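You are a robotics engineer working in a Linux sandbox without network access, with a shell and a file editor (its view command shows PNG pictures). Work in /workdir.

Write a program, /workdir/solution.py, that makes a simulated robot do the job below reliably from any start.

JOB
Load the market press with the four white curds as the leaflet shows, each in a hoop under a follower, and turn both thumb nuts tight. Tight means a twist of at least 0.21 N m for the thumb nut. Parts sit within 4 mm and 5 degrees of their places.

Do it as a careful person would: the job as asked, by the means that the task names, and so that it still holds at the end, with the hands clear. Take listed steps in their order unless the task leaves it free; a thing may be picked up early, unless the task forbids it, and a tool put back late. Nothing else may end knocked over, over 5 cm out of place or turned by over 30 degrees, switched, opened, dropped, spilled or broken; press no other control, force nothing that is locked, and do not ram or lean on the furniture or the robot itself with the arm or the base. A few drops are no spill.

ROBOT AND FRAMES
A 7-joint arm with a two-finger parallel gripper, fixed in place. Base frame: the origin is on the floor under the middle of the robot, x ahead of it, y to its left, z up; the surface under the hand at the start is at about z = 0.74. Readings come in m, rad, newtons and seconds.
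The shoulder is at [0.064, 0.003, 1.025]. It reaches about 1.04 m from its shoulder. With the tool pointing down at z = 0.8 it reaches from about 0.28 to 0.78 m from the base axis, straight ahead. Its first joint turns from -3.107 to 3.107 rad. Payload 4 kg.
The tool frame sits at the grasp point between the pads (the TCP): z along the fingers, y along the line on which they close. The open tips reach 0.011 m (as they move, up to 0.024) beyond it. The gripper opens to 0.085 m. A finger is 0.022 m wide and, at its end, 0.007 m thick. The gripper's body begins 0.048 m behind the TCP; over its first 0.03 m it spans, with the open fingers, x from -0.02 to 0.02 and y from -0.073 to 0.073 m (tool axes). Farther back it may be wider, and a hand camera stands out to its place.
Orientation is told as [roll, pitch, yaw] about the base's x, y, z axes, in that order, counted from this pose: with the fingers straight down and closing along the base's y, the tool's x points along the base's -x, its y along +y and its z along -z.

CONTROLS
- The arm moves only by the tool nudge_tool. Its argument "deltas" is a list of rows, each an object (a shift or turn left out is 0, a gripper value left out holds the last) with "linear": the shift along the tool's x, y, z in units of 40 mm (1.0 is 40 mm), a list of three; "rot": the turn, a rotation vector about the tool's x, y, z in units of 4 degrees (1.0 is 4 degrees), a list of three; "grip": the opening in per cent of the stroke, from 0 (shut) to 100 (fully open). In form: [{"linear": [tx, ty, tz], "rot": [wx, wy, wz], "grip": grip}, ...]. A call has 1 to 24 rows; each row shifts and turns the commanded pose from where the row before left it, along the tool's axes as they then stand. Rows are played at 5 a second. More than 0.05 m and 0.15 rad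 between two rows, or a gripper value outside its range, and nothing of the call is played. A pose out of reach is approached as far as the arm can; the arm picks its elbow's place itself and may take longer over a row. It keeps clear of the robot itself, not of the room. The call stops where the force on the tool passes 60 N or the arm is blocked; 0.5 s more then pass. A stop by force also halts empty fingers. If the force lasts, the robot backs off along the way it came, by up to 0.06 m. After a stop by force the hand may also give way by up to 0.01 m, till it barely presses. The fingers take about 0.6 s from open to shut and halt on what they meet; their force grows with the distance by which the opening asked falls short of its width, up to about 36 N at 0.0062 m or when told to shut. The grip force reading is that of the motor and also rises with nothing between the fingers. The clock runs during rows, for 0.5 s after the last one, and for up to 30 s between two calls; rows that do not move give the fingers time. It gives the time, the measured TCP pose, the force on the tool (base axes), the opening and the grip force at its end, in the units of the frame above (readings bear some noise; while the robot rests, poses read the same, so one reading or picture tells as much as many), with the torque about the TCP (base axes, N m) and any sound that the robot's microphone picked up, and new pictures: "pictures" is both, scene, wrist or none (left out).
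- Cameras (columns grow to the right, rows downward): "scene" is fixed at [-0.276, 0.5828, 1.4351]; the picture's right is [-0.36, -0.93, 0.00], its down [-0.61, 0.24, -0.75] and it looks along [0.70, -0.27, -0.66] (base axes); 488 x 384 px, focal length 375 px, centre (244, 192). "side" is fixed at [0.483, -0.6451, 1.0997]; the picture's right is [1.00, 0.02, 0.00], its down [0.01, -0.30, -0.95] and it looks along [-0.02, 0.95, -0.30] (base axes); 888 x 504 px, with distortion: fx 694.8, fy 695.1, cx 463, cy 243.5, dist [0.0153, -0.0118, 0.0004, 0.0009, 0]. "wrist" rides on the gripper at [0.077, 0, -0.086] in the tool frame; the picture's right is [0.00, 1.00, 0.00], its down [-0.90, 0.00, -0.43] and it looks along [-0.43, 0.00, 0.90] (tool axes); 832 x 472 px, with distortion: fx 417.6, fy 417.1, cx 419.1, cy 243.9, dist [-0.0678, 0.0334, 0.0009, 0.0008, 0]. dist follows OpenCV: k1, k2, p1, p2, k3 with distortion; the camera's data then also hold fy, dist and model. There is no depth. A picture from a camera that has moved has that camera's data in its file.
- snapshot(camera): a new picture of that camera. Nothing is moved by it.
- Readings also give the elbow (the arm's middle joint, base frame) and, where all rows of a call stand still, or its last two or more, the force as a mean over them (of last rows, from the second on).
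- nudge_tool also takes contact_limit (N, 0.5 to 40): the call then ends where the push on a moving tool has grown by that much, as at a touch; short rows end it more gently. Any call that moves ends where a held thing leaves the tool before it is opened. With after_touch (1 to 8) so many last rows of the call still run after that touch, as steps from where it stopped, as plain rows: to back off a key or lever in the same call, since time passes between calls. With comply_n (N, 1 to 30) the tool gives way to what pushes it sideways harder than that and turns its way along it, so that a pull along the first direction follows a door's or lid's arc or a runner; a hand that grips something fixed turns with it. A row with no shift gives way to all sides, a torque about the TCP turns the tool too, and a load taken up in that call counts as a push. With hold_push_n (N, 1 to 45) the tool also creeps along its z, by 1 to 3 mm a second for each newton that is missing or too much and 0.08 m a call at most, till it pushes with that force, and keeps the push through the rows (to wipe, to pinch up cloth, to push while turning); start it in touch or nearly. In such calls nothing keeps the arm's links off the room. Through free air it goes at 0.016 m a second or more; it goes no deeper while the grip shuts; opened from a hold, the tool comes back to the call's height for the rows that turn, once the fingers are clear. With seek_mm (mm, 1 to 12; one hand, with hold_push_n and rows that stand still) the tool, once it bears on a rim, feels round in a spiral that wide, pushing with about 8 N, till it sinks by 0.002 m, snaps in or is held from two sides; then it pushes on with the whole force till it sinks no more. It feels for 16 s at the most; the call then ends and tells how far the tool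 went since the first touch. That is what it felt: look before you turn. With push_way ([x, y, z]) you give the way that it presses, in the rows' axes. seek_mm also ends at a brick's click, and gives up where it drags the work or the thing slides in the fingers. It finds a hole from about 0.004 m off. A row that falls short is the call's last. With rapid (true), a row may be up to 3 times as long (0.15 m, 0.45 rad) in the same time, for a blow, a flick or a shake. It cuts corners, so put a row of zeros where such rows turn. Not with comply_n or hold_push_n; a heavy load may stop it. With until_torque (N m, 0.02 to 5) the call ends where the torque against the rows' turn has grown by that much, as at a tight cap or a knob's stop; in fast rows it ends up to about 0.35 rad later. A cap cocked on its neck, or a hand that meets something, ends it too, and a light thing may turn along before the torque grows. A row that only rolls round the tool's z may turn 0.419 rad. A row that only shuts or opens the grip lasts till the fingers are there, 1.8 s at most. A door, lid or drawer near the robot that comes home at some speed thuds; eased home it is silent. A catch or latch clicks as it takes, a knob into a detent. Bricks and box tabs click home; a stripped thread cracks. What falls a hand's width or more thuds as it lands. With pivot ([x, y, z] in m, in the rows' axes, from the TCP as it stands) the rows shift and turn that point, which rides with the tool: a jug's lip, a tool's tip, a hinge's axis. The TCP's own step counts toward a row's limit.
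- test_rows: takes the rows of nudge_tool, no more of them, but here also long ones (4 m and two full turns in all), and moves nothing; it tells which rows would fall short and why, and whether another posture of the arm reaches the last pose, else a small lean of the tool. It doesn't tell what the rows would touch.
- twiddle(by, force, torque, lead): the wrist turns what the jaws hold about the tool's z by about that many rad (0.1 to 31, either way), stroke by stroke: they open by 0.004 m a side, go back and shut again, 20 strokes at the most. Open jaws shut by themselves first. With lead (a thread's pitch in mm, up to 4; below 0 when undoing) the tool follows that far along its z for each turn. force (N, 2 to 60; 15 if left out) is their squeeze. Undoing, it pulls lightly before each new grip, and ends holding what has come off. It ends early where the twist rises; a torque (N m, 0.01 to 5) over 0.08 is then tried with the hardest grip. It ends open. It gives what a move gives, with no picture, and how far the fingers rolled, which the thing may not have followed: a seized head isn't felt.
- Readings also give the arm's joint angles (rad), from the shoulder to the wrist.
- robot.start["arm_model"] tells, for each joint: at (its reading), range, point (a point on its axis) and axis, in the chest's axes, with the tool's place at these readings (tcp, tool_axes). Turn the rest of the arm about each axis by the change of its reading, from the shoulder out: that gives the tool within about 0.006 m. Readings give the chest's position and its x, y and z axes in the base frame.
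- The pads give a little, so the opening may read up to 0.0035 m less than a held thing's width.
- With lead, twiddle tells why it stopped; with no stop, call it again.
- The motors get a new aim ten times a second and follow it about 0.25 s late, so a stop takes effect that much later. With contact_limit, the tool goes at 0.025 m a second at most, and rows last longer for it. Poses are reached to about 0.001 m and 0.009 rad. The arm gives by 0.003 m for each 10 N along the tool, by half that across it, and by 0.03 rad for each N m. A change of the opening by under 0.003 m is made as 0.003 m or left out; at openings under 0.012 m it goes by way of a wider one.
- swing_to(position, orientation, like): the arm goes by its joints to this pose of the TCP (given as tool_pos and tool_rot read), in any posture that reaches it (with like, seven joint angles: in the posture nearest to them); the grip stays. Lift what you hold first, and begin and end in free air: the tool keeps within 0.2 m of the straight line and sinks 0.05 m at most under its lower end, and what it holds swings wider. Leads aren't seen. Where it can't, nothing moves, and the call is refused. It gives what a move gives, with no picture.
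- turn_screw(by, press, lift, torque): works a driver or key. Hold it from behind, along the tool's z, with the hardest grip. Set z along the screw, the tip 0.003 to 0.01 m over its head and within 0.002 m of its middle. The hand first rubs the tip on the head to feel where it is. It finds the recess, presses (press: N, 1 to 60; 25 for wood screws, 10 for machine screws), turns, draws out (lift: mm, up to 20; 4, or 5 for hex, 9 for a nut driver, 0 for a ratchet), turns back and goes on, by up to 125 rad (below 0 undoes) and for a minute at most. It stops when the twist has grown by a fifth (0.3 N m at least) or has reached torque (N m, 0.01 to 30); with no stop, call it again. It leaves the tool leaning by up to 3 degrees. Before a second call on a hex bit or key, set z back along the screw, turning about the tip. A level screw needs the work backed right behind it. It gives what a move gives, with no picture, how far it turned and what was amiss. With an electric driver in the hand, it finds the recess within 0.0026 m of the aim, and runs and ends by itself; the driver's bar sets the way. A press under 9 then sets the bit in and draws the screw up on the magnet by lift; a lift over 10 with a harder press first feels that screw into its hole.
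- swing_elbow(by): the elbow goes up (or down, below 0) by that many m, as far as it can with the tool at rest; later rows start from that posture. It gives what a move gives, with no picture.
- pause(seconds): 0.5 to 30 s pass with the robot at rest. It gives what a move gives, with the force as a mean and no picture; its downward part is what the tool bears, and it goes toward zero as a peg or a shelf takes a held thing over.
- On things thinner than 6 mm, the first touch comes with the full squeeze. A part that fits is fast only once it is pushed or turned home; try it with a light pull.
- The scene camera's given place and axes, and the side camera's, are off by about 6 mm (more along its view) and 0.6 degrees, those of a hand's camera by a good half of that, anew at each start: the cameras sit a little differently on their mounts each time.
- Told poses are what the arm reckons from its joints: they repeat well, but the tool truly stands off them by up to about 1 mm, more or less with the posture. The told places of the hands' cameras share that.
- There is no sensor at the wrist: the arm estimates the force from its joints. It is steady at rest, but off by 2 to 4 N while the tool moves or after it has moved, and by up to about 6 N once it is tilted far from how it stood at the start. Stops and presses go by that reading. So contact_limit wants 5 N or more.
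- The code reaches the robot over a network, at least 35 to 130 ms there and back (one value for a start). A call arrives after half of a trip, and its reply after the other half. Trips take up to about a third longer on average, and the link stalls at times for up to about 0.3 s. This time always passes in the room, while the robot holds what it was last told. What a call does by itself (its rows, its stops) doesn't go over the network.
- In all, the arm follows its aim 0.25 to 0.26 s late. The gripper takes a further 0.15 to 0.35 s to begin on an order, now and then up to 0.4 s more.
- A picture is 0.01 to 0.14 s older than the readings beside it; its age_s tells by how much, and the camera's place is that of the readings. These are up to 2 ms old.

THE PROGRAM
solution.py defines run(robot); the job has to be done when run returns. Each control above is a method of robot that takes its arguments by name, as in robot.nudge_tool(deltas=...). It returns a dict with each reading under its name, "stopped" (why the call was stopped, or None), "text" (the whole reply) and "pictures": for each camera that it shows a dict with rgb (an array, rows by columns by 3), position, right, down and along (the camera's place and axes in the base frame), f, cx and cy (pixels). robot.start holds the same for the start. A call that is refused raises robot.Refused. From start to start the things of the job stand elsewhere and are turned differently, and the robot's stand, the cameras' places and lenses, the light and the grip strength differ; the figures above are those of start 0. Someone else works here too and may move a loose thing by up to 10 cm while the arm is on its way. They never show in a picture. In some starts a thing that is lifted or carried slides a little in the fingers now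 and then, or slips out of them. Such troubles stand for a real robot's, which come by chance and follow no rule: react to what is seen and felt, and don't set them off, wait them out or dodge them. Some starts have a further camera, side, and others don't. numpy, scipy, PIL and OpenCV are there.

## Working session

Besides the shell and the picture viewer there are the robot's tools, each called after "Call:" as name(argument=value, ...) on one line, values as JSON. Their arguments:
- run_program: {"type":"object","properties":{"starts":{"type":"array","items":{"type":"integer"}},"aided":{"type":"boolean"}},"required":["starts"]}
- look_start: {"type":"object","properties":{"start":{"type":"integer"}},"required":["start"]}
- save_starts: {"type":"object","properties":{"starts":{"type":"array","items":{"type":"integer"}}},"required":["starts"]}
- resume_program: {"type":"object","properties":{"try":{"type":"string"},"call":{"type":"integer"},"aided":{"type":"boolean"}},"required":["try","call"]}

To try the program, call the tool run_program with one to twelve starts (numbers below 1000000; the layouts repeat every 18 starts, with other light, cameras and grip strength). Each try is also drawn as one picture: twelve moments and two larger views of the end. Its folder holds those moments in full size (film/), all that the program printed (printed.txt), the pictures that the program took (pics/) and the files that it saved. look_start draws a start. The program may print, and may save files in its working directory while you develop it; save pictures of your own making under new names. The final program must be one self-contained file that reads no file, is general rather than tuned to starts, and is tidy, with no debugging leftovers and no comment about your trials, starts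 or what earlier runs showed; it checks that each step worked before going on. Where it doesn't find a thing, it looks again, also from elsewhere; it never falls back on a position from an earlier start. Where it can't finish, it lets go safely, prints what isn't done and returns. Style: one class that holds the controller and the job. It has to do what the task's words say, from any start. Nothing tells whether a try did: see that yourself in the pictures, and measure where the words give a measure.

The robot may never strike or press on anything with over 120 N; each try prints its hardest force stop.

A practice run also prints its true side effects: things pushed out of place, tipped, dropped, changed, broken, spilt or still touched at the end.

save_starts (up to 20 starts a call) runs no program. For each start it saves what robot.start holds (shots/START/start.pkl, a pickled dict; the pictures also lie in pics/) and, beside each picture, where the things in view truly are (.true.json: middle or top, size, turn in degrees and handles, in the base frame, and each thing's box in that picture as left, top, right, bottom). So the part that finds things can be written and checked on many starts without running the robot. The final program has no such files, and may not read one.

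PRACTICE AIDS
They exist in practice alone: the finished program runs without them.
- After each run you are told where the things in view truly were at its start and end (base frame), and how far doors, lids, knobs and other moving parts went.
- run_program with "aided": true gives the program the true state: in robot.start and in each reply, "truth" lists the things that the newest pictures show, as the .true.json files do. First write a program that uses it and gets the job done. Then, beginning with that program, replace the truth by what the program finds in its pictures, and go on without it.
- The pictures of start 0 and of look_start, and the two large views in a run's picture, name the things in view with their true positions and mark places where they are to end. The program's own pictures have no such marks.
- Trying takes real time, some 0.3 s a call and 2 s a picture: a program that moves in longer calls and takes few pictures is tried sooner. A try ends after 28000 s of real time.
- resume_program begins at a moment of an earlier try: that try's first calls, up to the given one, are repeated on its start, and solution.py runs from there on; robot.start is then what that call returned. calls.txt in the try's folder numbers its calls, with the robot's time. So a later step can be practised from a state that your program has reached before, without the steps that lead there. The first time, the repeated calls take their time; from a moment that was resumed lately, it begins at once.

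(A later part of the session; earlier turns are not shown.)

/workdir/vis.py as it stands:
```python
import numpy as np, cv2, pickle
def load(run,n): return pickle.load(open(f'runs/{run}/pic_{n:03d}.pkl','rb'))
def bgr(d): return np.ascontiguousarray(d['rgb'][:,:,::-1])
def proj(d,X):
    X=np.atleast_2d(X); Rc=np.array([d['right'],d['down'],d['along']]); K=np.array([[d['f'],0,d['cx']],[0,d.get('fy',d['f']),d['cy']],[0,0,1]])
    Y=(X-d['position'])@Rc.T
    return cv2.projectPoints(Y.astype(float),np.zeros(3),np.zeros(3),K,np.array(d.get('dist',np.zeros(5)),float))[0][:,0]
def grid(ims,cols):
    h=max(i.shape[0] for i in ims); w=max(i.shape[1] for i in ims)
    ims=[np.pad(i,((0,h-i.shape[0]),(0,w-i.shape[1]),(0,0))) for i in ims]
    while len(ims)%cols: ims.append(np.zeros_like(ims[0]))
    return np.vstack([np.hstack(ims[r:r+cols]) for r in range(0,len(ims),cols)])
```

```bash
cd /workdir && ls && wc -l src/*.py *.py
```

```text
base.py
cal0.py
gather.py
meas.py
pics
runs
shots
solution.py
src
start0
t_a.py
t_geom.py
truth.py
tv.py
v
vis.py
   17 src/00_head.py
  118 src/10_geom.py
  144 src/20_view.py
   84 src/30_shapes.py
  156 src/40_fit.py
   82 base.py
   51 cal0.py
   67 gather.py
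   27 meas.py
  202 solution.py
    8 t_a.py
  135 t_geom.py
    9 truth.py
   32 tv.py
   12 vis.py
 1144 total
```

```bash
cd /workdir && cat src/00_head.py src/10_geom.py src/20_view.py
```

```text
"""Loads the market press as its leaflet shows and tightens both thumb nuts.

All lengths are in metres and all angles in radians. A pose is a pair (position, rotation matrix).
"""
import itertools
from types import SimpleNamespace as Record

import cv2
import numpy as np
from scipy.optimize import least_squares
from scipy.spatial.transform import Rotation

UP = np.array([0.0, 0.0, 1.0])
TOOL_DOWN = np.diag([-1.0, 1.0, -1.0])
STROKE = 0.085
CAMERA_PLACE = np.array([0.077, 0.0, -0.087])


# ---------------------------------------------------------------- geometry

def spin(vector):
    """Rotation matrix of a rotation vector."""
    return cv2.Rodrigues(np.asarray(vector, float))[0]


def spin_of(matrix):
    """Rotation vector of a rotation matrix."""
    return Rotation.from_matrix(matrix).as_rotvec()


def unit(vectors):
    return vectors / np.maximum(np.linalg.norm(vectors, axis=-1, keepdims=True), 1e-12)


def wrap(angle):
    return (angle + np.pi) % (2 * np.pi) - np.pi


def turn_between(a, b):
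    """Rotation vector of the shortest turn from direction a to direction b."""
    axis = np.cross(a, b)
    return unit(axis) * np.arctan2(np.linalg.norm(axis), np.dot(a, b))


def tilt_of(rot):
    return np.arccos(np.clip(rot[2, 2], -1, 1))


def compose(a, b):
    return a[0] + a[1] @ b[0], a[1] @ b[1]


def invert(pose):
    return -pose[1].T @ pose[0], pose[1].T


def shifted(pose, by):
    return pose[0] + by, pose[1]


def carry(pose, points):
    """Points of the pose's own frame in the outer frame."""
    return points @ pose[1].T + pose[0]


def straight(start, end, step=0.04, turn=0.13):
    """Evenly spaced poses that lead from start to end."""
    vector = spin_of(end[1] @ start[1].T)
    count = int(max(np.linalg.norm(end[0] - start[0]) / step, np.linalg.norm(vector) / turn)) + 1
    return [(start[0] + share * (end[0] - start[0]), spin(share * vector) @ start[1])
            for share in np.arange(1, count + 1) / count]


# ---------------------------------------------------------------- the arm

def measure_arm(start):
    """Shoulder, link lengths and joint ranges from the robot's own model."""
    model = start["arm_model"]
    points = np.array(model["point"])
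    shoulder = np.r_[points[0, :2], points[1, 2]]
    return Record(shoulder=shoulder + start["chest position"], range=np.array(model["range"]),
                  upper=np.linalg.norm(points[3] - shoulder), fore=np.linalg.norm(points[5] - points[3]),
                  hand=np.linalg.norm(model["tcp"] - points[5]))


def posture(arm, pose):
    """Joint angles with the elbow up, or None if the pose is beyond the arm's length."""
    wrist = pose[0] - arm.hand * pose[1][:, 2] - arm.shoulder
    span = np.linalg.norm(wrist)
    if not abs(arm.upper - arm.fore) < span < arm.upper + arm.fore:
        return None
    heading = np.arctan2(wrist[1], wrist[0])
    elbow = np.arccos((span ** 2 - arm.upper ** 2 - arm.fore ** 2) / (2 * arm.upper * arm.fore))
    lift = np.arccos(wrist[2] / span) - np.arctan2(arm.fore * np.sin(elbow), arm.upper + arm.fore * np.cos(elbow))
    rest = spin([0, -lift - elbow, 0]) @ spin(-heading * UP) @ pose[1]
    twist = np.arctan2(rest[1, 2], rest[0, 2])
    bend = np.arccos(np.clip(rest[2, 2], -1, 1))
    roll = np.arctan2(rest[2, 1], -rest[2, 0])
    return np.array([heading, lift, 0.0, elbow, -twist, bend, wrap(np.pi - roll)])


def leeway(arm, pose):
    """How far the joints stay from their ends and from awkward postures; below 0 the pose is unfit."""
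    q = posture(arm, pose)
    if q is None:
        return -1.0
    return min(q[3] - 0.3, arm.range[3, 1] - 0.03 - q[3], 1.3 - abs(q[4]), q[5] - 0.1,
               arm.range[5, 1] - 0.08 - q[5], (arm.range[6, 1] - 0.3 - abs(q[6])) / 2)


def to_polar(arm, pose):
    """Heading, radius, height, the hand's yaw against the heading, and its lean in the heading's axes."""
    x, y = (pose[0] - arm.shoulder)[:2]
    heading = np.arctan2(y, x)
    local = spin(-heading * UP) @ pose[1]
    lean = turn_between(-UP, local[:, 2])
    level = spin(-lean) @ local
    return np.array([heading, np.hypot(x, y), pose[0][2], np.arctan2(level[1, 0], level[0, 0]), *lean[:2]])


def from_polar(arm, polar):
    heading, radius, height, yaw, lean_x, lean_y = polar
    about = spin(heading * UP)
    place = np.r_[arm.shoulder[:2], height] + radius * about[:, 0]
    return place, about @ spin([lean_x, lean_y, 0]) @ spin((yaw + np.pi) * UP) @ TOOL_DOWN


def arc(arm, start, end):
    """Poses from start to end round the robot, with the last joint kept off its ends."""
    a, b = to_polar(arm, start), to_polar(arm, end)
    length = np.hypot(max(a[1], b[1]) * (b[0] - a[0]), np.linalg.norm(b[1:3] - a[1:3]))
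    angle = np.hypot(b[0] - a[0] + b[3] - a[3], np.linalg.norm(b[4:] - a[4:])) + 0.5 * abs(b[0] - a[0])
    count = int(max(length / 0.04, angle / 0.13)) + 1
    return [from_polar(arm, a + (b - a) * share) for share in np.arange(1, count + 1) / count]


# ---------------------------------------------------------------- the hand

def fingertip(gap):
    """How far the fingertips reach beyond the tool point at this opening."""
    return np.sqrt(0.05715 ** 2 - (gap / 2 - 0.0053) ** 2) - 0.0324


def hand_boxes(gap):
    """The hand as boxes (lowest corner, highest corner) in the tool frame; the first six are the fingers."""
    tip, half = fingertip(gap), gap / 2
    finger = [(0.011, half + 0.008, tip - 0.012, tip), (0.011, half + 0.015, tip - 0.04, tip - 0.007),
              (0.018, half + 0.028, tip - 0.065, tip - 0.033)]
    boxes = [[(-x, half, back), (x, y, front)] for x, y, back, front in finger]
    boxes += [[(-x, -y, back), (x, -half, front)] for x, y, back, front in finger]
    boxes += [[(-0.020, -0.073, -0.090), (0.020, 0.073, -0.048)],
              [(-0.040, -0.022, -0.300), (0.040, 0.022, -0.085)],
              [(-0.031, -0.038, -0.300), (0.031, 0.038, -0.085)],
              [(0.030, -0.014, -0.125), (0.100, 0.014, -0.078)],
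              [(0.030, -0.048, -0.165), (0.083, 0.048, -0.130)],
              [(-0.054, -0.015, -0.122), (-0.030, 0.015, -0.072)]]
    return np.array(boxes)


def corners(box):
    return np.array(list(itertools.product(*np.transpose(box))))


# ---------------------------------------------------------------- pictures

def camera_pose(picture):
    axes = np.array([picture["right"], picture["down"], picture["along"]]).T
    return np.array(picture["position"], float), Rotation.from_matrix(axes).as_matrix()


def make_view(picture, camera, gap):
    """A hand-camera picture with its lens, its told pose, and the pixels that the fingers leave free."""
    told = camera_pose(picture)
    view = Record(told=told, pose=compose(told, camera.correction), tool=compose(told, invert(camera.mount)),
                  rgb=np.asarray(picture["rgb"], np.uint8), maps={}, table=camera.table,
                  focal=np.array([picture["f"], picture.get("fy", picture["f"])]),
                  centre=np.array([picture["cx"], picture["cy"]]),
                  dist=np.array(picture.get("dist", np.zeros(5)), float))
    view.smooth = cv2.GaussianBlur(view.rgb.astype(np.float32), (0, 0), 0.8)
    hidden = np.zeros(view.rgb.shape[:2], np.uint8)
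    for box in hand_boxes(gap)[:6]:
        outline = cv2.convexHull(project(view, carry(view.tool, corners(box))).astype(np.int32))
        cv2.fillConvexPoly(hidden, outline, 1)
    hidden = cv2.dilate(hidden, np.ones((camera.margin, camera.margin), np.uint8))
    hidden[:2] = hidden[-2:] = hidden[:, :2] = hidden[:, -2:] = 1
    view.free = (1 - hidden).astype(np.float32)
    return view


def project(view, points):
    """Pixels of points."""
    local = (points - view.pose[0]) @ view.pose[1]
    depth = np.maximum(local[..., 2], 0.005)
    x, y = local[..., 0] / depth, local[..., 1] / depth
    square = x * x + y * y
    k1, k2, p1, p2, k3 = view.dist
    gain = 1 + square * (k1 + square * (k2 + square * k3))
    bent = np.stack([x * gain + 2 * p1 * x * y + p2 * (square + 2 * x * x),
                     y * gain + 2 * p2 * x * y + p1 * (square + 2 * y * y)], axis=-1)
    return np.clip(bent * view.focal + view.centre, -9000, 9000)


def sight_lines(view, pixels):
    """Directions of pixels in the camera's axes, at depth 1."""
    matrix = np.array([[view.focal[0], 0, view.centre[0]], [0, view.focal[1], view.centre[1]], [0, 0, 1]])
    flat = cv2.undistortPoints(np.asarray(pixels, float).reshape(-1, 1, 2), matrix, view.dist)[:, 0]
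    return np.c_[flat, np.ones(len(flat))]


def on_level(view, pixels, height):
    """Where the pixels' lines of sight meet a level plane."""
    lines = sight_lines(view, pixels) @ view.pose[1].T
    return view.pose[0] + lines * ((height - view.pose[0][2]) / lines[:, 2:])


def sample(image, pixels):
    """The image at a rows x columns x 2 array of pixels; 0 outside it."""
    return cv2.remap(image, pixels.astype(np.float32), None, cv2.INTER_LINEAR)


def table_colour(views):
    """The median colour of the wooden table top, by which light and colour cast are judged."""
    pixels = np.concatenate([view.smooth[::4, ::4].reshape(-1, 3) for view in views]) + 1
    warm, yellow = np.log(pixels[:, 0] / pixels[:, 1]), np.log(pixels[:, 1] / pixels[:, 2])
    wood = pixels[(warm > 0.1) & (warm < 0.45) & (yellow > warm + 0.02) & (yellow < 0.6) & (pixels[:, 1] > 60)]
    return np.median(wood, axis=0)


def colour_map(view, colour):
    """For each pixel, how much it looks like this colour, from 0 to 1."""
    if not view.maps:
        def above(values, edge, soft=0.04):
            return np.clip(0.5 + (values - edge) / (2 * soft), 0, 1)

        level = np.log((cv2.GaussianBlur(view.smooth, (0, 0), 0.8) + 4) / (view.table + 4).astype(np.float32))
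        light = level[..., 1]
        warm, yellow = level[..., 0] - light + 0.26, light - level[..., 2] + 0.36
        clipped = above(view.smooth[..., 0], 248, 5)
        glare = above(view.smooth[..., 1], 247, 4) * above(-view.smooth[..., 2], -218, 8)
        grey = above(-warm, -0.13) * above(warm, -0.12) * above(light, -0.95, 0.15) * above(yellow, -0.15)
        closed = cv2.morphologyEx(level, cv2.MORPH_CLOSE, np.ones((21, 21), np.uint8))
        view.maps = {
            "white": grey * above(0.25 * warm - yellow, 0.08 * clipped - 0.24),
            "red": above(warm - 0.6 * yellow, 0.215, 0.035) * above(warm - yellow, 0.12) * above(-light, -0.1, 0.1),
            "green": above(-warm, 0.13) * above(yellow, 0.02),
            "brass": np.maximum(above(yellow - warm, 0.3, 0.08) * above(yellow, 0.45, 0.08) * above(warm, -0.08), glare),
            "groove": np.clip(2.5 * (closed[..., 1] - light) - 0.2, 0, 1) * above(closed[..., 1], -0.2, 0.1)
            * above(closed[..., 0] - closed[..., 2], -0.35)}
    return view.maps[colour]


def camera_correction(views):
    """How the camera truly sits against its told pose, from features that several views share."""
    sift, found = cv2.SIFT_create(2000, contrastThreshold=0.012), []
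    for view in views:
        keys, marks = sift.detectAndCompute(cv2.cvtColor(view.rgb, cv2.COLOR_RGB2GRAY),
                                            cv2.erode(view.free.astype(np.uint8), np.ones((11, 11), np.uint8)))
        found.append((sight_lines(view, np.array([key.pt for key in keys]) - 0.25), marks))
    pairs = [(i, j, found[i][0][best.queryIdx], found[j][0][best.trainIdx])
             for i, j in itertools.combinations(range(len(views)), 2)
             for best, second in cv2.BFMatcher().knnMatch(found[i][1], found[j][1], k=2)
             if best.distance < 0.8 * second.distance]
    first, second, lines_a, lines_b = map(np.array, zip(*pairs))
    places, axes = (np.array([view.told[k] for view in views]) for k in (0, 1))

    def misses(change):
        origin, turned = places + axes @ change[:3], axes @ spin(change[3:])
        a, b = np.einsum("nij,nj->ni", turned[first], lines_a), np.einsum("nij,nj->ni", turned[second], lines_b)
        base = origin[second] - origin[first]
        scale = np.hypot(np.linalg.norm(np.cross(base, a), axis=1), np.linalg.norm(np.cross(base, b), axis=1))
        return (np.cross(a, b) * base).sum(axis=1) / scale * views[0].focal[0]

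    change = np.zeros(6)
    for pixels in (6.0, 2.0, 0.5):
        keep = np.abs(misses(change)) < 4 * pixels
        change = least_squares(lambda c: np.r_[misses(c)[keep], c / 0.02], change, loss="cauchy",
                               f_scale=pixels, x_scale=0.001).x
    return change[:3], spin(change[3:])
```

```bash
cd /workdir && cat src/30_shapes.py src/40_fit.py tv.py gather.py
```

```text
# ---------------------------------------------------------------- the things of the job

def ring(radius, height, count=36, x=0.0):
    angles = (np.arange(count) + 0.5) * 2 * np.pi / count
    return np.c_[x + radius * np.cos(angles), radius * np.sin(angles), np.full(count, height)]


def block(x, y, low, high):
    return corners([(-x, -y, low), (x, y, high)])


def marks(points, darker, face):
    """Edges inside a thing's outline: points, the way to the darker side, and the face that must be seen."""
    points = np.array(points, float)
    return np.stack([points, np.broadcast_to(darker, points.shape), np.broadcast_to(face, points.shape)], axis=1)


def rim_marks(radius, height, count=36):
    """A top edge above a darker wall."""
    return marks(ring(radius, height, count), ring(1, 0, count), unit(ring(1, 0.02, count)))


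def hole_marks(radius, height, count=16, x=0.0):
    return marks(ring(radius, height, count, x), -ring(1, 0, count), UP)


def side_marks(length, width, height):
    """The long top edges of a beam, above its darker sides."""
    return [marks([(x, side * width, height) for x in np.linspace(-length, length, 24)], (0, side, 0), (0, side, 0))
            for side in (-1, 1)]


def groove_marks(height):
    """The grooves of a plank's two drain discs."""
    found = []
    for middle, k, side in itertools.product((-SEAT, SEAT), range(-3, 4), (-1, 1)):
        y = 0.00555 * k
        half = np.sqrt(0.0212 ** 2 - y ** 2)
        found.append(marks([(middle + x * half, y + side * 0.00065, height) for x in (-0.6, 0.6)], (0, -side, 0), UP))
        found.append(marks([(middle + side * half, y, height)], (-side, 0, 0), UP))
    return found


def both_ends(found):
    return found + [mark * (1, -1, -1) for mark in found]


def make_shape(name, colour, pieces, edges, is_round=False):
    """A thing as convex pieces round its middle, with the edges that show inside its outline."""
    half = np.abs(pieces[0]).max(axis=0)
    if is_round:
        skin = np.concatenate([ring(half[0], z, 20) for z in np.linspace(-half[2], half[2], 5)] + [ring(0.008, half[2], 3)])
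    else:
        skin = np.array(list(itertools.product(*(np.linspace(-h, h, int(h / 0.005) + 2) for h in half[:2]), (-half[2], half[2]))))
    return Record(name=name, colour=colour, pieces=pieces, half=half, is_round=is_round, skin=skin,
                  marks=np.concatenate(edges) if edges else np.zeros((0, 3, 3)))


def barrel(radius, height, end_radius, bevel):
    return np.concatenate([ring(r, side * z) for r, z in ((radius, height - bevel), (end_radius, height)) for side in (-1, 1)])


def tray_outline(inset, height):
    return np.concatenate([ring(0.018 - inset, height, 16) + (x * 0.122, y * 0.047, 0) for x in (-1, 1) for y in (-1, 1)])


TABLE, BOARD = 0.740, 0.750
ROD, SEAT = 0.098, 0.042
ROD_RADIUS, ROD_TOP = 0.004, 0.220
PLANK = make_shape("drain plank", "groove", [block(0.115, 0.028, -0.008, 0.008)],
                   [hole_marks(0.0055, 0.008, x=x) for x in (-ROD, ROD)] + side_marks(0.11, 0.028, 0.008) + groove_marks(0.012))
BAR = make_shape("pressing bar", "green", [block(0.115, 0.014, -0.01, 0.01)],
                 both_ends([hole_marks(0.0055, 0.01, x=x) for x in (-ROD, ROD)] + side_marks(0.11, 0.014, 0.01)))
HOOP = make_shape("hoop", "white", [barrel(0.028, 0.027, 0.028, 0.001)],
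                  both_ends([rim_marks(0.028, 0.027), hole_marks(0.025, 0.0258, 36)]), True)
CURD = make_shape("curd", "white", [barrel(0.023, 0.019, 0.021, 0.005)], both_ends([rim_marks(0.021, 0.019)]), True)
FOLLOWER = make_shape("follower", "red", [barrel(0.0235, 0.015, 0.0217, 0.002)], both_ends([rim_marks(0.0235, 0.013)]), True)
NUT = make_shape("thumb nut", "brass", [barrel(0.0152, 0.007, 0.0152, 0.001)],
                 both_ends([rim_marks(0.0152, 0.007, 24), hole_marks(0.0041, 0.007)]), True)
STAND = make_shape("press stand", "white",
                   [tray_outline(0, 0.012)] + [np.r_[ring(ROD_RADIUS, 0.12, 16, x), ring(ROD_RADIUS, ROD_TOP, 16, x)] for x in (-ROD, ROD)], [])
LEAFLET = make_shape("leaflet", "white", [block(0.21, 0.1485, -0.001, 0.001)], [])


# ---------------------------------------------------------------- finding things

def contour(view, shape, pose):
    """Points on the thing's outline and inner edges, their pixels, and the edges' normals in the picture."""
    points, normals = [], []
    for piece in shape.pieces:
        local = (carry(pose, piece) - view.pose[0]) @ view.pose[1]
        flat = local[:, :2] / np.maximum(local[:, 2:], 0.01)
        order = cv2.convexHull(flat.astype(np.float32), returnPoints=False)[:, 0]
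        order = np.r_[order, order[0]]
        sides = np.diff(flat[order], axis=0)
        run = np.r_[0, np.cumsum(np.linalg.norm(sides, axis=1))]
        spots = np.linspace(0, run[-1], (60 if shape.is_round else 110) + 1)[:-1]
        side = np.searchsorted(run, spots, side="right") - 1
        share = ((spots - run[side]) / (run[side + 1] - run[side]))[:, None]
        points.append(carry(pose, piece[order[side]] * (1 - share) + piece[order[side + 1]] * share))
        normals.append(unit(sides[side][:, ::-1] * (1, -1)))
    outline_count = sum(map(len, points))
    inner, darker, face = carry(pose, shape.marks[:, 0]), *(shape.marks[:, k] @ pose[1].T for k in (1, 2))
    seen = (unit(view.pose[0] - inner) * face).sum(axis=1) > 0.08
    inner, darker = inner[seen], darker[seen]
    here = project(view, inner)
    along = project(view, inner + 1e-4 * np.cross(darker, pose[1][:, 2])) - here
    across = unit(along[:, ::-1] * (1, -1))
    down = project(view, inner + 1e-4 * (darker - pose[1][:, 2] * (shape.marks[seen, 2, 2:] ** 2 < 0.5)
                                         * np.sign(shape.marks[seen, 0, 2:]))) - here
    points.append(inner)
    normals.append(across * np.sign((across * down).sum(axis=1))[:, None])
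    points, normals = np.concatenate(points), np.concatenate(normals)
    return Record(points=points, pixels=project(view, points), normals=normals,
                  marked=np.arange(len(points)) >= outline_count)


def edge_profiles(view, shape, lines, reach):
    """Across each contour point: how strong an edge is at each pixel offset, by contrast and by colour."""
    offsets = np.arange(-reach - 2, reach + 3)
    pixels = lines.pixels[:, None] + lines.normals[:, None] * offsets[:, None]
    image = np.sqrt(sample(view.smooth, pixels) + 10)
    drop = (image[:, 1:-3] - image[:, 3:-1]) / np.sqrt(view.table[1] / 160)
    contrast = np.where(lines.marked[:, None], np.maximum(drop.mean(axis=2), 0), np.sqrt((drop ** 2).mean(axis=2)))
    tint = sample(colour_map(view, shape.colour), pixels)
    step = np.maximum(tint[:, :-4] - tint[:, 4:], 0) * ~lines.marked[:, None] * (shape is not PLANK)
    free = sample(view.free, pixels) > 0.99
    free = free[:, :-4] & free[:, 4:]
    return contrast * free, step * free, free[:, reach]


def edge_offsets(view, shape, lines, reach):
    """For each contour point, how far off the best edge lies (pixels) and how much it counts."""
    contrast, step, free = edge_profiles(view, shape, lines, reach)
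    offsets = np.arange(-reach, reach + 1)
    strength = contrast / (contrast + 1.0)
    if reach > 3 and shape is not PLANK:
        strength = np.where(lines.marked[:, None], 0.7 * strength, 0.3 * strength + step)
    best = np.argmax(strength * np.exp(-0.5 * (offsets / (1.0 * reach)) ** 2), axis=1)
    rows = np.arange(len(best))
    for _ in range(2):
        best = np.clip(best, 1, 2 * reach - 1)
        best = best + np.argmax([strength[rows, best + k] for k in (-1, 0, 1)], axis=0) - 1
    inside = (best > 0) & (best < 2 * reach)
    best = np.clip(best, 1, 2 * reach - 1)
    before, peak, after = ((contrast if reach <= 3 else strength)[rows, best + k] for k in (-1, 0, 1))
    fraction = np.clip(0.5 * (after - before) / np.maximum(2 * peak - before - after, 1e-6), -0.5, 0.5)
    return offsets[best] + fraction, strength[rows, best] ** 2 * inside * free


def fit(views, shape, start, slack, reaches):
    """The pose near start whose contour lies on the pictures' edges.

    slack tells how far the pose may be off: three shifts and three turns. Each round looks as many
    pixels to both sides as its entry in reaches.
    """
    pose, stiffness = start, np.diag(1 / np.asarray(slack, float) ** 2)
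    for reach in reaches:
        slopes, misses, weights = [], [], []
        for view in views:
            lines = contour(view, shape, pose)
            miss, weight = edge_offsets(view, shape, lines, reach)
            moved = project(view, lines.points[:, None] + 1e-4 * np.eye(3)) - lines.pixels[:, None]
            slope = np.einsum("nij,nj->ni", moved, lines.normals) / 1e-4
            slopes.append(np.c_[slope, np.cross(lines.points - pose[0], slope)])
            misses.append(miss)
            weights.append(weight)
        slope, miss, weight = map(np.concatenate, (slopes, misses, weights))
        back = np.r_[start[0] - pose[0], spin_of(start[1] @ pose[1].T)]
        change, width = np.zeros(6), max(0.6, 0.3 * reach - 0.3)
        for scale in (2.5, 1.5, 1.0, 1.0):
            trust = weight / (1 + ((miss - slope @ change) / (scale * width)) ** 2) ** 2 / (2 * width) ** 2
            change = np.linalg.solve((slope.T * trust) @ slope + stiffness, (slope.T * trust) @ miss + stiffness @ back)
        pose = pose[0] + change[:3], spin(change[3:]) @ pose[1]
    return pose


def support(views, shape, pose):
    """The share of the thing's visible contour that the pictures bear out, from 0 to 1."""
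    good, count = 0.0, 0
    for view in views:
        lines = contour(view, shape, pose)
        contrast, step, free = edge_profiles(view, shape, lines, 3)
        near = contrast[:, 2:5].max(axis=1)
        sharp = np.clip(near / 0.7, 0, 1) * (near >= 0.9 * contrast.max(axis=1))
        if shape is not PLANK:
            sharp = np.where(lines.marked, sharp, 0.5 * sharp + 0.5 * np.clip(1.6 * step[:, 2:5].max(axis=1), 0, 1))
        good, count = good + sharp[free].sum(), count + free.sum()
    return good / max(count, 40)


def visible_share(view, shape, pose):
    pixels = project(view, carry(pose, shape.skin[::3]))
    return sample(view.free, pixels[None]).mean()


def footprint(shape, angle, cell):
    """A filter that answers to the thing as it shows from above, turned by this angle."""
    size = int((shape.half[0] + 0.03) / cell)
    u, v = np.meshgrid(*[np.arange(-size, size + 1) * cell] * 2)
    x, y = u * np.cos(angle) + v * np.sin(angle), v * np.cos(angle) - u * np.sin(angle)
    radius = np.hypot(x, y) / shape.half[0]
    beyond = np.maximum(np.abs(x) - shape.half[0], np.abs(y) - shape.half[1])
    if shape.is_round:
        inner = np.abs(radius - 0.92) < 0.09 if shape is HOOP else np.abs(radius - 0.6) < 0.25
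        outer = np.abs(radius - 1.4) < 0.15
    elif shape is PLANK:
        holes, discs = np.hypot(np.abs(x) - ROD, y) < 0.006, np.hypot(np.abs(x) - SEAT, y) < 0.02
        inner, outer = 6.0 * holes + discs, (beyond < -0.003) & ~holes & ~discs
    elif shape is LEAFLET:
        inner = (np.abs(x) < 0.205) & (np.abs(y - 0.012) < 0.008)
        outer = (np.abs(x) < 0.205) & (np.abs(y + 0.012) < 0.008) | (np.abs(np.abs(x) - 0.228) < 0.012) & (np.abs(y) < 0.012)
    else:
        inner, outer = np.abs(beyond + 0.009) < 0.006, np.abs(beyond - 0.011) < 0.006
    return (inner / inner.sum() - outer / outer.sum()).astype(np.float32)


def hints(views, shape, height, middle, radius, count):
    """The likeliest places and yaws of a thing whose top is at this height."""
    cell = 0.002 if shape.is_round else 0.003 if shape in (PLANK, BAR) else 0.005
    steps = np.arange(-radius - shape.half[0], radius + shape.half[0], cell)
    grid = np.stack([*np.meshgrid(middle[0] + steps, middle[1] + steps), np.full((len(steps),) * 2, height)], axis=-1)
    total, weight = np.zeros(grid.shape[:2], np.float32), np.zeros(grid.shape[:2], np.float32)
    for view in views:
        pixels = project(view, grid)
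        steep = sample(view.free, pixels) * unit(view.pose[0] - grid)[..., 2].astype(np.float32) ** 8
        total += steep * sample(colour_map(view, shape.colour), pixels)
        weight += steep
    plan = total / (weight + 0.003)
    angles = [0.0] if shape.is_round else np.arange(0, 2 * np.pi if shape is LEAFLET else np.pi, np.pi / 36)
    answers = np.array([cv2.filter2D(plan, -1, footprint(shape, angle, cell)) for angle in angles])
    best, found = answers.max(axis=0), []
    best[np.linalg.norm(grid[..., :2] - middle[:2], axis=-1) > radius] = 0
    while len(found) < count and best.max() > 0.2:
        row, column = np.unravel_index(np.argmax(best), best.shape)
        found.append((grid[row, column], angles[np.argmax(answers[:, row, column])], best[row, column]))
        cv2.circle(best, (int(column), int(row)), int(max(0.025, shape.half[1]) / cell), 0, -1)
    return found

import glob,pickle,os,sys,time
exec(''.join(open(f).read() for f in sorted(glob.glob('src/[0-4]*.py'))))
from vis import grid
np.set_printoptions(suppress=True,linewidth=200,precision=2)
c_,s_=np.cos(0.44509),np.sin(0.44509)
MOUNT=(np.array([0.0768,0,-0.0862]),np.array([[0,-c_,-s_],[1,0,0],[0,-s_,c_]]))
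def views_of(run,cal=8):
    V=[]
    for f in sorted(glob.glob(f'runs/{run}/pic_*.pkl')):
        V.append(pickle.load(open(f,'rb')))
    cam=Record(mount=MOUNT,correction=(np.zeros(3),np.eye(3)),table=None,margin=41); D=V; V=[make_view(d,cam,d['gap']) for d in D[:cal]]
    cf=f'runs/{run}/cal.pkl'
    if not os.path.exists(cf): pickle.dump(camera_correction(V[:cal]),open(cf,'wb'))
    fix=pickle.load(open(cf,'rb')); tab=table_colour(V[:cal])
    cam=Record(mount=MOUNT,correction=fix,table=tab,margin=7); V=[make_view(d,cam,d['gap']) for d in D]
    for v,d in zip(V,D): v.tag=d['tag']
    return V
def mapimg(v):
    im=v.rgb[:,:,::-1]*0.25
    for k,c in dict(white=(255,255,255),red=(0,0,255),green=(0,255,0),brass=(0,255,255),groove=(255,100,0)).items(): im=im+colour_map(v,k)[...,None]*np.array(c)*0.75
    im[v.free==0]=(90,0,90)
    return np.clip(im,0,255).astype(np.uint8)

def draw(v,items,scale=1,crop=None):
    im=cv2.resize(v.rgb[:,:,::-1],None,fx=scale,fy=scale,interpolation=cv2.INTER_CUBIC)
    for shape,pose in items:
        c=contour(v,shape,pose)
        for u,k in zip(c.pixels,c.marked):
            cv2.circle(im,tuple(np.round(((u+0.5)*scale-0.5)*16).astype(int).tolist()),12,(255,0,255) if k else (0,255,0),-1,cv2.LINE_AA,4)
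    if crop is not None:
        u=(project(v,items[0][1][0])*scale).astype(int); im=np.pad(im,((crop,crop),(crop,crop),(0,0))); u=np.clip(u,0,[832*scale,472*scale]).astype(int); im=im[u[1]:u[1]+2*crop,u[0]:u[0]+2*crop]
    return np.ascontiguousarray(im)

import pickle, time, os
class Job:
    def __init__(self, robot):
        self.robot=robot; self.arm=measure_arm(robot.start); self.log=open('log.txt','w'); self.n=0
        self.note(robot.start); self.aim=self.pose
    def say(s,*a): print(*a,file=s.log,flush=True)
    def note(self,reply):
        self.reply=reply
        self.pose=(np.array(reply['tool_pos']),Rotation.from_euler('xyz',reply['tool_rot']).as_matrix()@TOOL_DOWN)
        self.gap=reply['finger_gap']
    def follow(self,poses,**k):
        for first in range(0,len(poses),24):
            rows=[]
            for pose in poses[first:first+24]:
                shift,turn=compose(invert(self.aim),pose)
                rows.append({'linear':(shift/0.04).tolist(),'rot':(np.degrees(spin_of(turn))/4).tolist()}); self.aim=pose
            self.note(self.robot.nudge_tool(deltas=rows,**k))
            e=self.pose[0]-self.aim[0]; r=spin_of(self.pose[1]@self.aim[1].T)
            self.say('move',len(rows),np.round(self.aim[0],3),np.round(e*1000,1),np.round(r*1000),self.reply['stopped'],self.reply['joint angles'],self.reply['time_s'],round(time.time()%10000,1))
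            if np.linalg.norm(e)>0.008 or np.linalg.norm(r)>0.04:
                self.say(self.reply['text']); self.aim=self.pose; return False
        return True
    def swing(self,pose):
        self.note(self.robot.swing_to(position=pose[0].tolist(),orientation=Rotation.from_matrix(pose[1]@TOOL_DOWN).as_euler('xyz').tolist(),like=posture(self.arm,pose).tolist())); self.aim=pose
        self.say('swing',self.reply['joint angles'],self.reply['time_s'],np.round((self.pose[0]-pose[0])*1000,1),round(time.time()%10000,1))
    def travel(self,pose):
        ok=self.follow(arc(self.arm,self.aim,pose))
        if abs(self.reply['joint angles'][2])>0.4:
            self.note(self.robot.swing_elbow(by=0.2)); self.say('elbow',self.reply['joint angles'],self.reply['time_s'],np.round((self.pose[0]-pose[0])*1000,1))
        return ok
    def snap(self,tag):
        pic=self.robot.snapshot(camera='wrist')['pictures']['wrist']; d=dict(pic); d.update(p=self.pose[0],R=self.pose[1],gap=self.gap,tag=tag)
        pickle.dump(d,open('pic_%03d.pkl'%self.n,'wb')); self.n+=1
    def gaze(self,target,side,yaw=0.,height=1.04):
        heading,radius=to_polar(self.arm,(target,TOOL_DOWN))[:2]
        for lean in np.arange(0,0.8,0.1):
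            rot=from_polar(self.arm,[heading,radius,0,yaw,0,-lean])[1]
            sight=rot@np.array([-0.33,side,1.0]); eye=rot@CAMERA_PLACE
            place=target-eye+sight*(height+eye[2]-target[2])/sight[2]
            if leeway(self.arm,(place,rot))>0.1: return place,rot
def run(robot):
    j=Job(robot); arm=j.arm; T=robot.start['truth']; pickle.dump(T,open('truth.pkl','wb'))
    j.follow(straight(j.aim,shifted(j.aim,UP*(1.1-j.aim[0][2]))))
    heads=[-0.6,0.05,0.7,1.35]
    if to_polar(arm,j.aim)[0]>0.4: heads=heads[::-1]
    for k,h in enumerate(heads):
        pose=from_polar(arm,[h,0.55,1.17,0,0,-0.3])
        if k==0: j.swing(pose)
        else: j.travel(pose)
        j.snap('survey')
    c=np.array([t['centre'] for t in T if t['name']=='press stand'][0])
    for yaw in [-1.9,-0.6,0.6,1.9]:
        j.travel(j.gaze(c,0,yaw,1.08)); j.snap('stand')
    T=[t for t in T if t['name']!='press stand']
    T.sort(key=lambda t:-np.arctan2(t['centre'][1],t['centre'][0]))
    seen=set()
    for t in T:
        if t['tilt']==0 and t['name'] in seen and t['name']!='drain plank': continue
        if t['tilt']==0: seen.add(t['name'])
        p=np.array(t['centre'])
        for side in [-0.33,0.33]:
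            j.travel(j.gaze(p,side)); j.snap(t)
        if np.linalg.norm((p-c)[:2])>0.26:
            hi=j.gaze(p,0); lo=j.gaze(p,0,0,0.87)
            if lo is not None and hi[0][0]<0.62 and np.linalg.norm(hi[0][:2]-c[:2])>0.24:
                j.travel(hi); j.follow(straight(hi,lo)); j.snap(t); j.follow(straight(j.aim,hi))
```

View /workdir/start0/pics/000_scene.png

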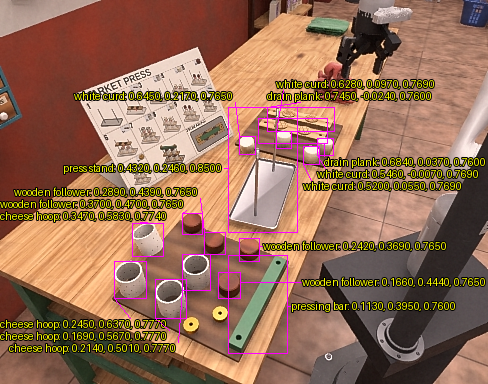

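View /workdir/start0/pics/000_side.png

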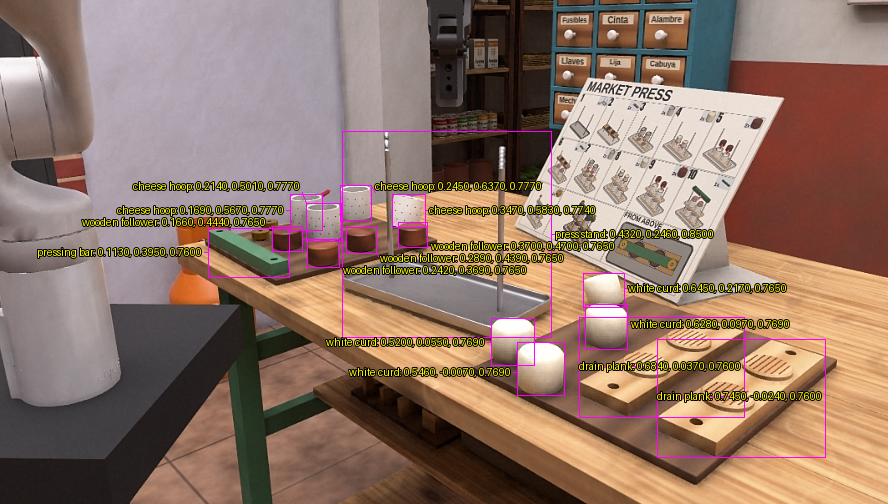

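```bash
cd /workdir && cat truth.py vis.py && ls runs runs/005_start3 | head -70 && python3 -c "
import pickle
T=pickle.load(open('runs/005_start3/truth.pkl','rb'))
for t in T: print(t)
"
```

```text
import json
def things(s):
    seen={}
    for c in ['scene','side','wrist']:
        try: t=json.load(open(f'shots/{s}/pics/000_{c}.true.json'))
        except Exception as e: continue
        for th in t['things']:
            seen[(th['name'],tuple(th['centre']))]=th
    return [seen[k] for k in sorted(seen)]
import numpy as np, cv2, pickle
def load(run,n): return pickle.load(open(f'runs/{run}/pic_{n:03d}.pkl','rb'))
def bgr(d): return np.ascontiguousarray(d['rgb'][:,:,::-1])
def proj(d,X):
    X=np.atleast_2d(X); Rc=np.array([d['right'],d['down'],d['along']]); K=np.array([[d['f'],0,d['cx']],[0,d.get('fy',d['f']),d['cy']],[0,0,1]])
    Y=(X-d['position'])@Rc.T
    return cv2.projectPoints(Y.astype(float),np.zeros(3),np.zeros(3),K,np.array(d.get('dist',np.zeros(5)),float))[0][:,0]
def grid(ims,cols):
    h=max(i.shape[0] for i in ims); w=max(i.shape[1] for i in ims)
    ims=[np.pad(i,((0,h-i.shape[0]),(0,w-i.shape[1]),(0,0))) for i in ims]
    while len(ims)%cols: ims.append(np.zeros_like(ims[0]))
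    return np.vstack([np.hstack(ims[r:r+cols]) for r in range(0,len(ims),cols)])
runs:
002_start0
003_start0
004_start0
005_start12
005_start16
005_start3
005_start8

runs/005_start3:
cal.pkl
calls.txt
film
film.png
log.txt
pic_000.pkl
pic_001.pkl
pic_002.pkl
pic_003.pkl
pic_004.pkl
pic_005.pkl
pic_006.pkl
pic_007.pkl
pic_008.pkl
pic_009.pkl
pic_010.pkl
pic_011.pkl
pic_012.pkl
pic_013.pkl
pic_014.pkl
pic_015.pkl
pic_016.pkl
pic_017.pkl
pic_018.pkl
pic_019.pkl
pic_020.pkl
pic_021.pkl
pic_022.pkl
pic_023.pkl
pic_024.pkl
pic_025.pkl
pic_026.pkl
pic_027.pkl
pic_028.pkl
pic_029.pkl
pic_030.pkl
pic_031.pkl
pic_032.pkl
pic_033.pkl
pic_034.pkl
pics
printed.txt
solution.py
truth.pkl
{'name': 'press stand', 'centre': [0.461, -0.074, 0.85], 'size': [0.28, 0.13, 0.22], 'yaw': -61.0, 'tilt': 0, 'foot_top_z': [0.74, 0.96]}
{'name': 'drain plank', 'centre': [0.544, -0.401, 0.76], 'size': [0.23, 0.056, 0.02], 'yaw': -176.0, 'tilt': 0, 'foot_top_z': [0.75, 0.77]}
{'name': 'cheese hoop', 'centre': [0.519, 0.349, 0.777], 'size': [0.056, 0.056, 0.054], 'yaw': -147.0, 'tilt': 0, 'foot_top_z': [0.75, 0.804]}
{'name': 'white curd', 'centre': [0.313, -0.277, 0.769], 'size': [0.046, 0.046, 0.038], 'yaw': -26.0, 'tilt': 0, 'foot_top_z': [0.75, 0.788]}
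{'name': 'wooden follower', 'centre': [0.57, 0.127, 0.762], 'size': [0.047, 0.047, 0.03], 'yaw': 40.0, 'tilt': 23, 'foot_top_z': [0.736, 0.789]}
{'name': 'cheese hoop', 'centre': [0.434, 0.323, 0.777], 'size': [0.056, 0.056, 0.054], 'yaw': -90.0, 'tilt': 0, 'foot_top_z': [0.75, 0.804]}
{'name': 'white curd', 'centre': [0.297, -0.401, 0.769], 'size': [0.046, 0.046, 0.038], 'yaw': 143.0, 'tilt': 0, 'foot_top_z': [0.75, 0.788]}
{'name': 'wooden follower', 'centre': [0.255, 0.376, 0.761], 'size': [0.047, 0.047, 0.03], 'yaw': -169.0, 'tilt': 21, 'foot_top_z': [0.738, 0.785]}
{'name': 'drain plank', 'centre': [0.426, -0.483, 0.76], 'size': [0.23, 0.056, 0.02], 'yaw': 5.0, 'tilt': 0, 'foot_top_z': [0.75, 0.77]}
{'name': 'cheese hoop', 'centre': [0.572, 0.242, 0.774], 'size': [0.056, 0.056, 0.054], 'yaw': 78.0, 'tilt': 19, 'foot_top_z': [0.738, 0.811]}
{'name': 'white curd', 'centre': [0.402, -0.306, 0.769], 'size': [0.046, 0.046, 0.038], 'yaw': 8.0, 'tilt': 0, 'foot_top_z': [0.75, 0.788]}
{'name': 'wooden follower', 'centre': [0.367, 0.139, 0.765], 'size': [0.047, 0.047, 0.03], 'yaw': 156.0, 'tilt': 0, 'foot_top_z': [0.75, 0.78]}
{'name': 'cheese hoop', 'centre': [0.434, 0.235, 0.777], 'size': [0.056, 0.056, 0.054], 'yaw': -90.0, 'tilt': 0, 'foot_top_z': [0.75, 0.804]}
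{'name': 'white curd', 'centre': [0.573, -0.304, 0.766], 'size': [0.046, 0.046, 0.038], 'yaw': -27.0, 'tilt': 25, 'foot_top_z': [0.735, 0.796]}
{'name': 'wooden follower', 'centre': [0.348, 0.235, 0.765], 'size': [0.047, 0.047, 0.03], 'yaw': -90.0, 'tilt': 0, 'foot_top_z': [0.75, 0.78]}
{'name': 'pressing bar', 'centre': [0.251, 0.174, 0.758], 'size': [0.23, 0.028, 0.02], 'yaw': 100.0, 'tilt': 14, 'foot_top_z': [0.74, 0.776]}
```

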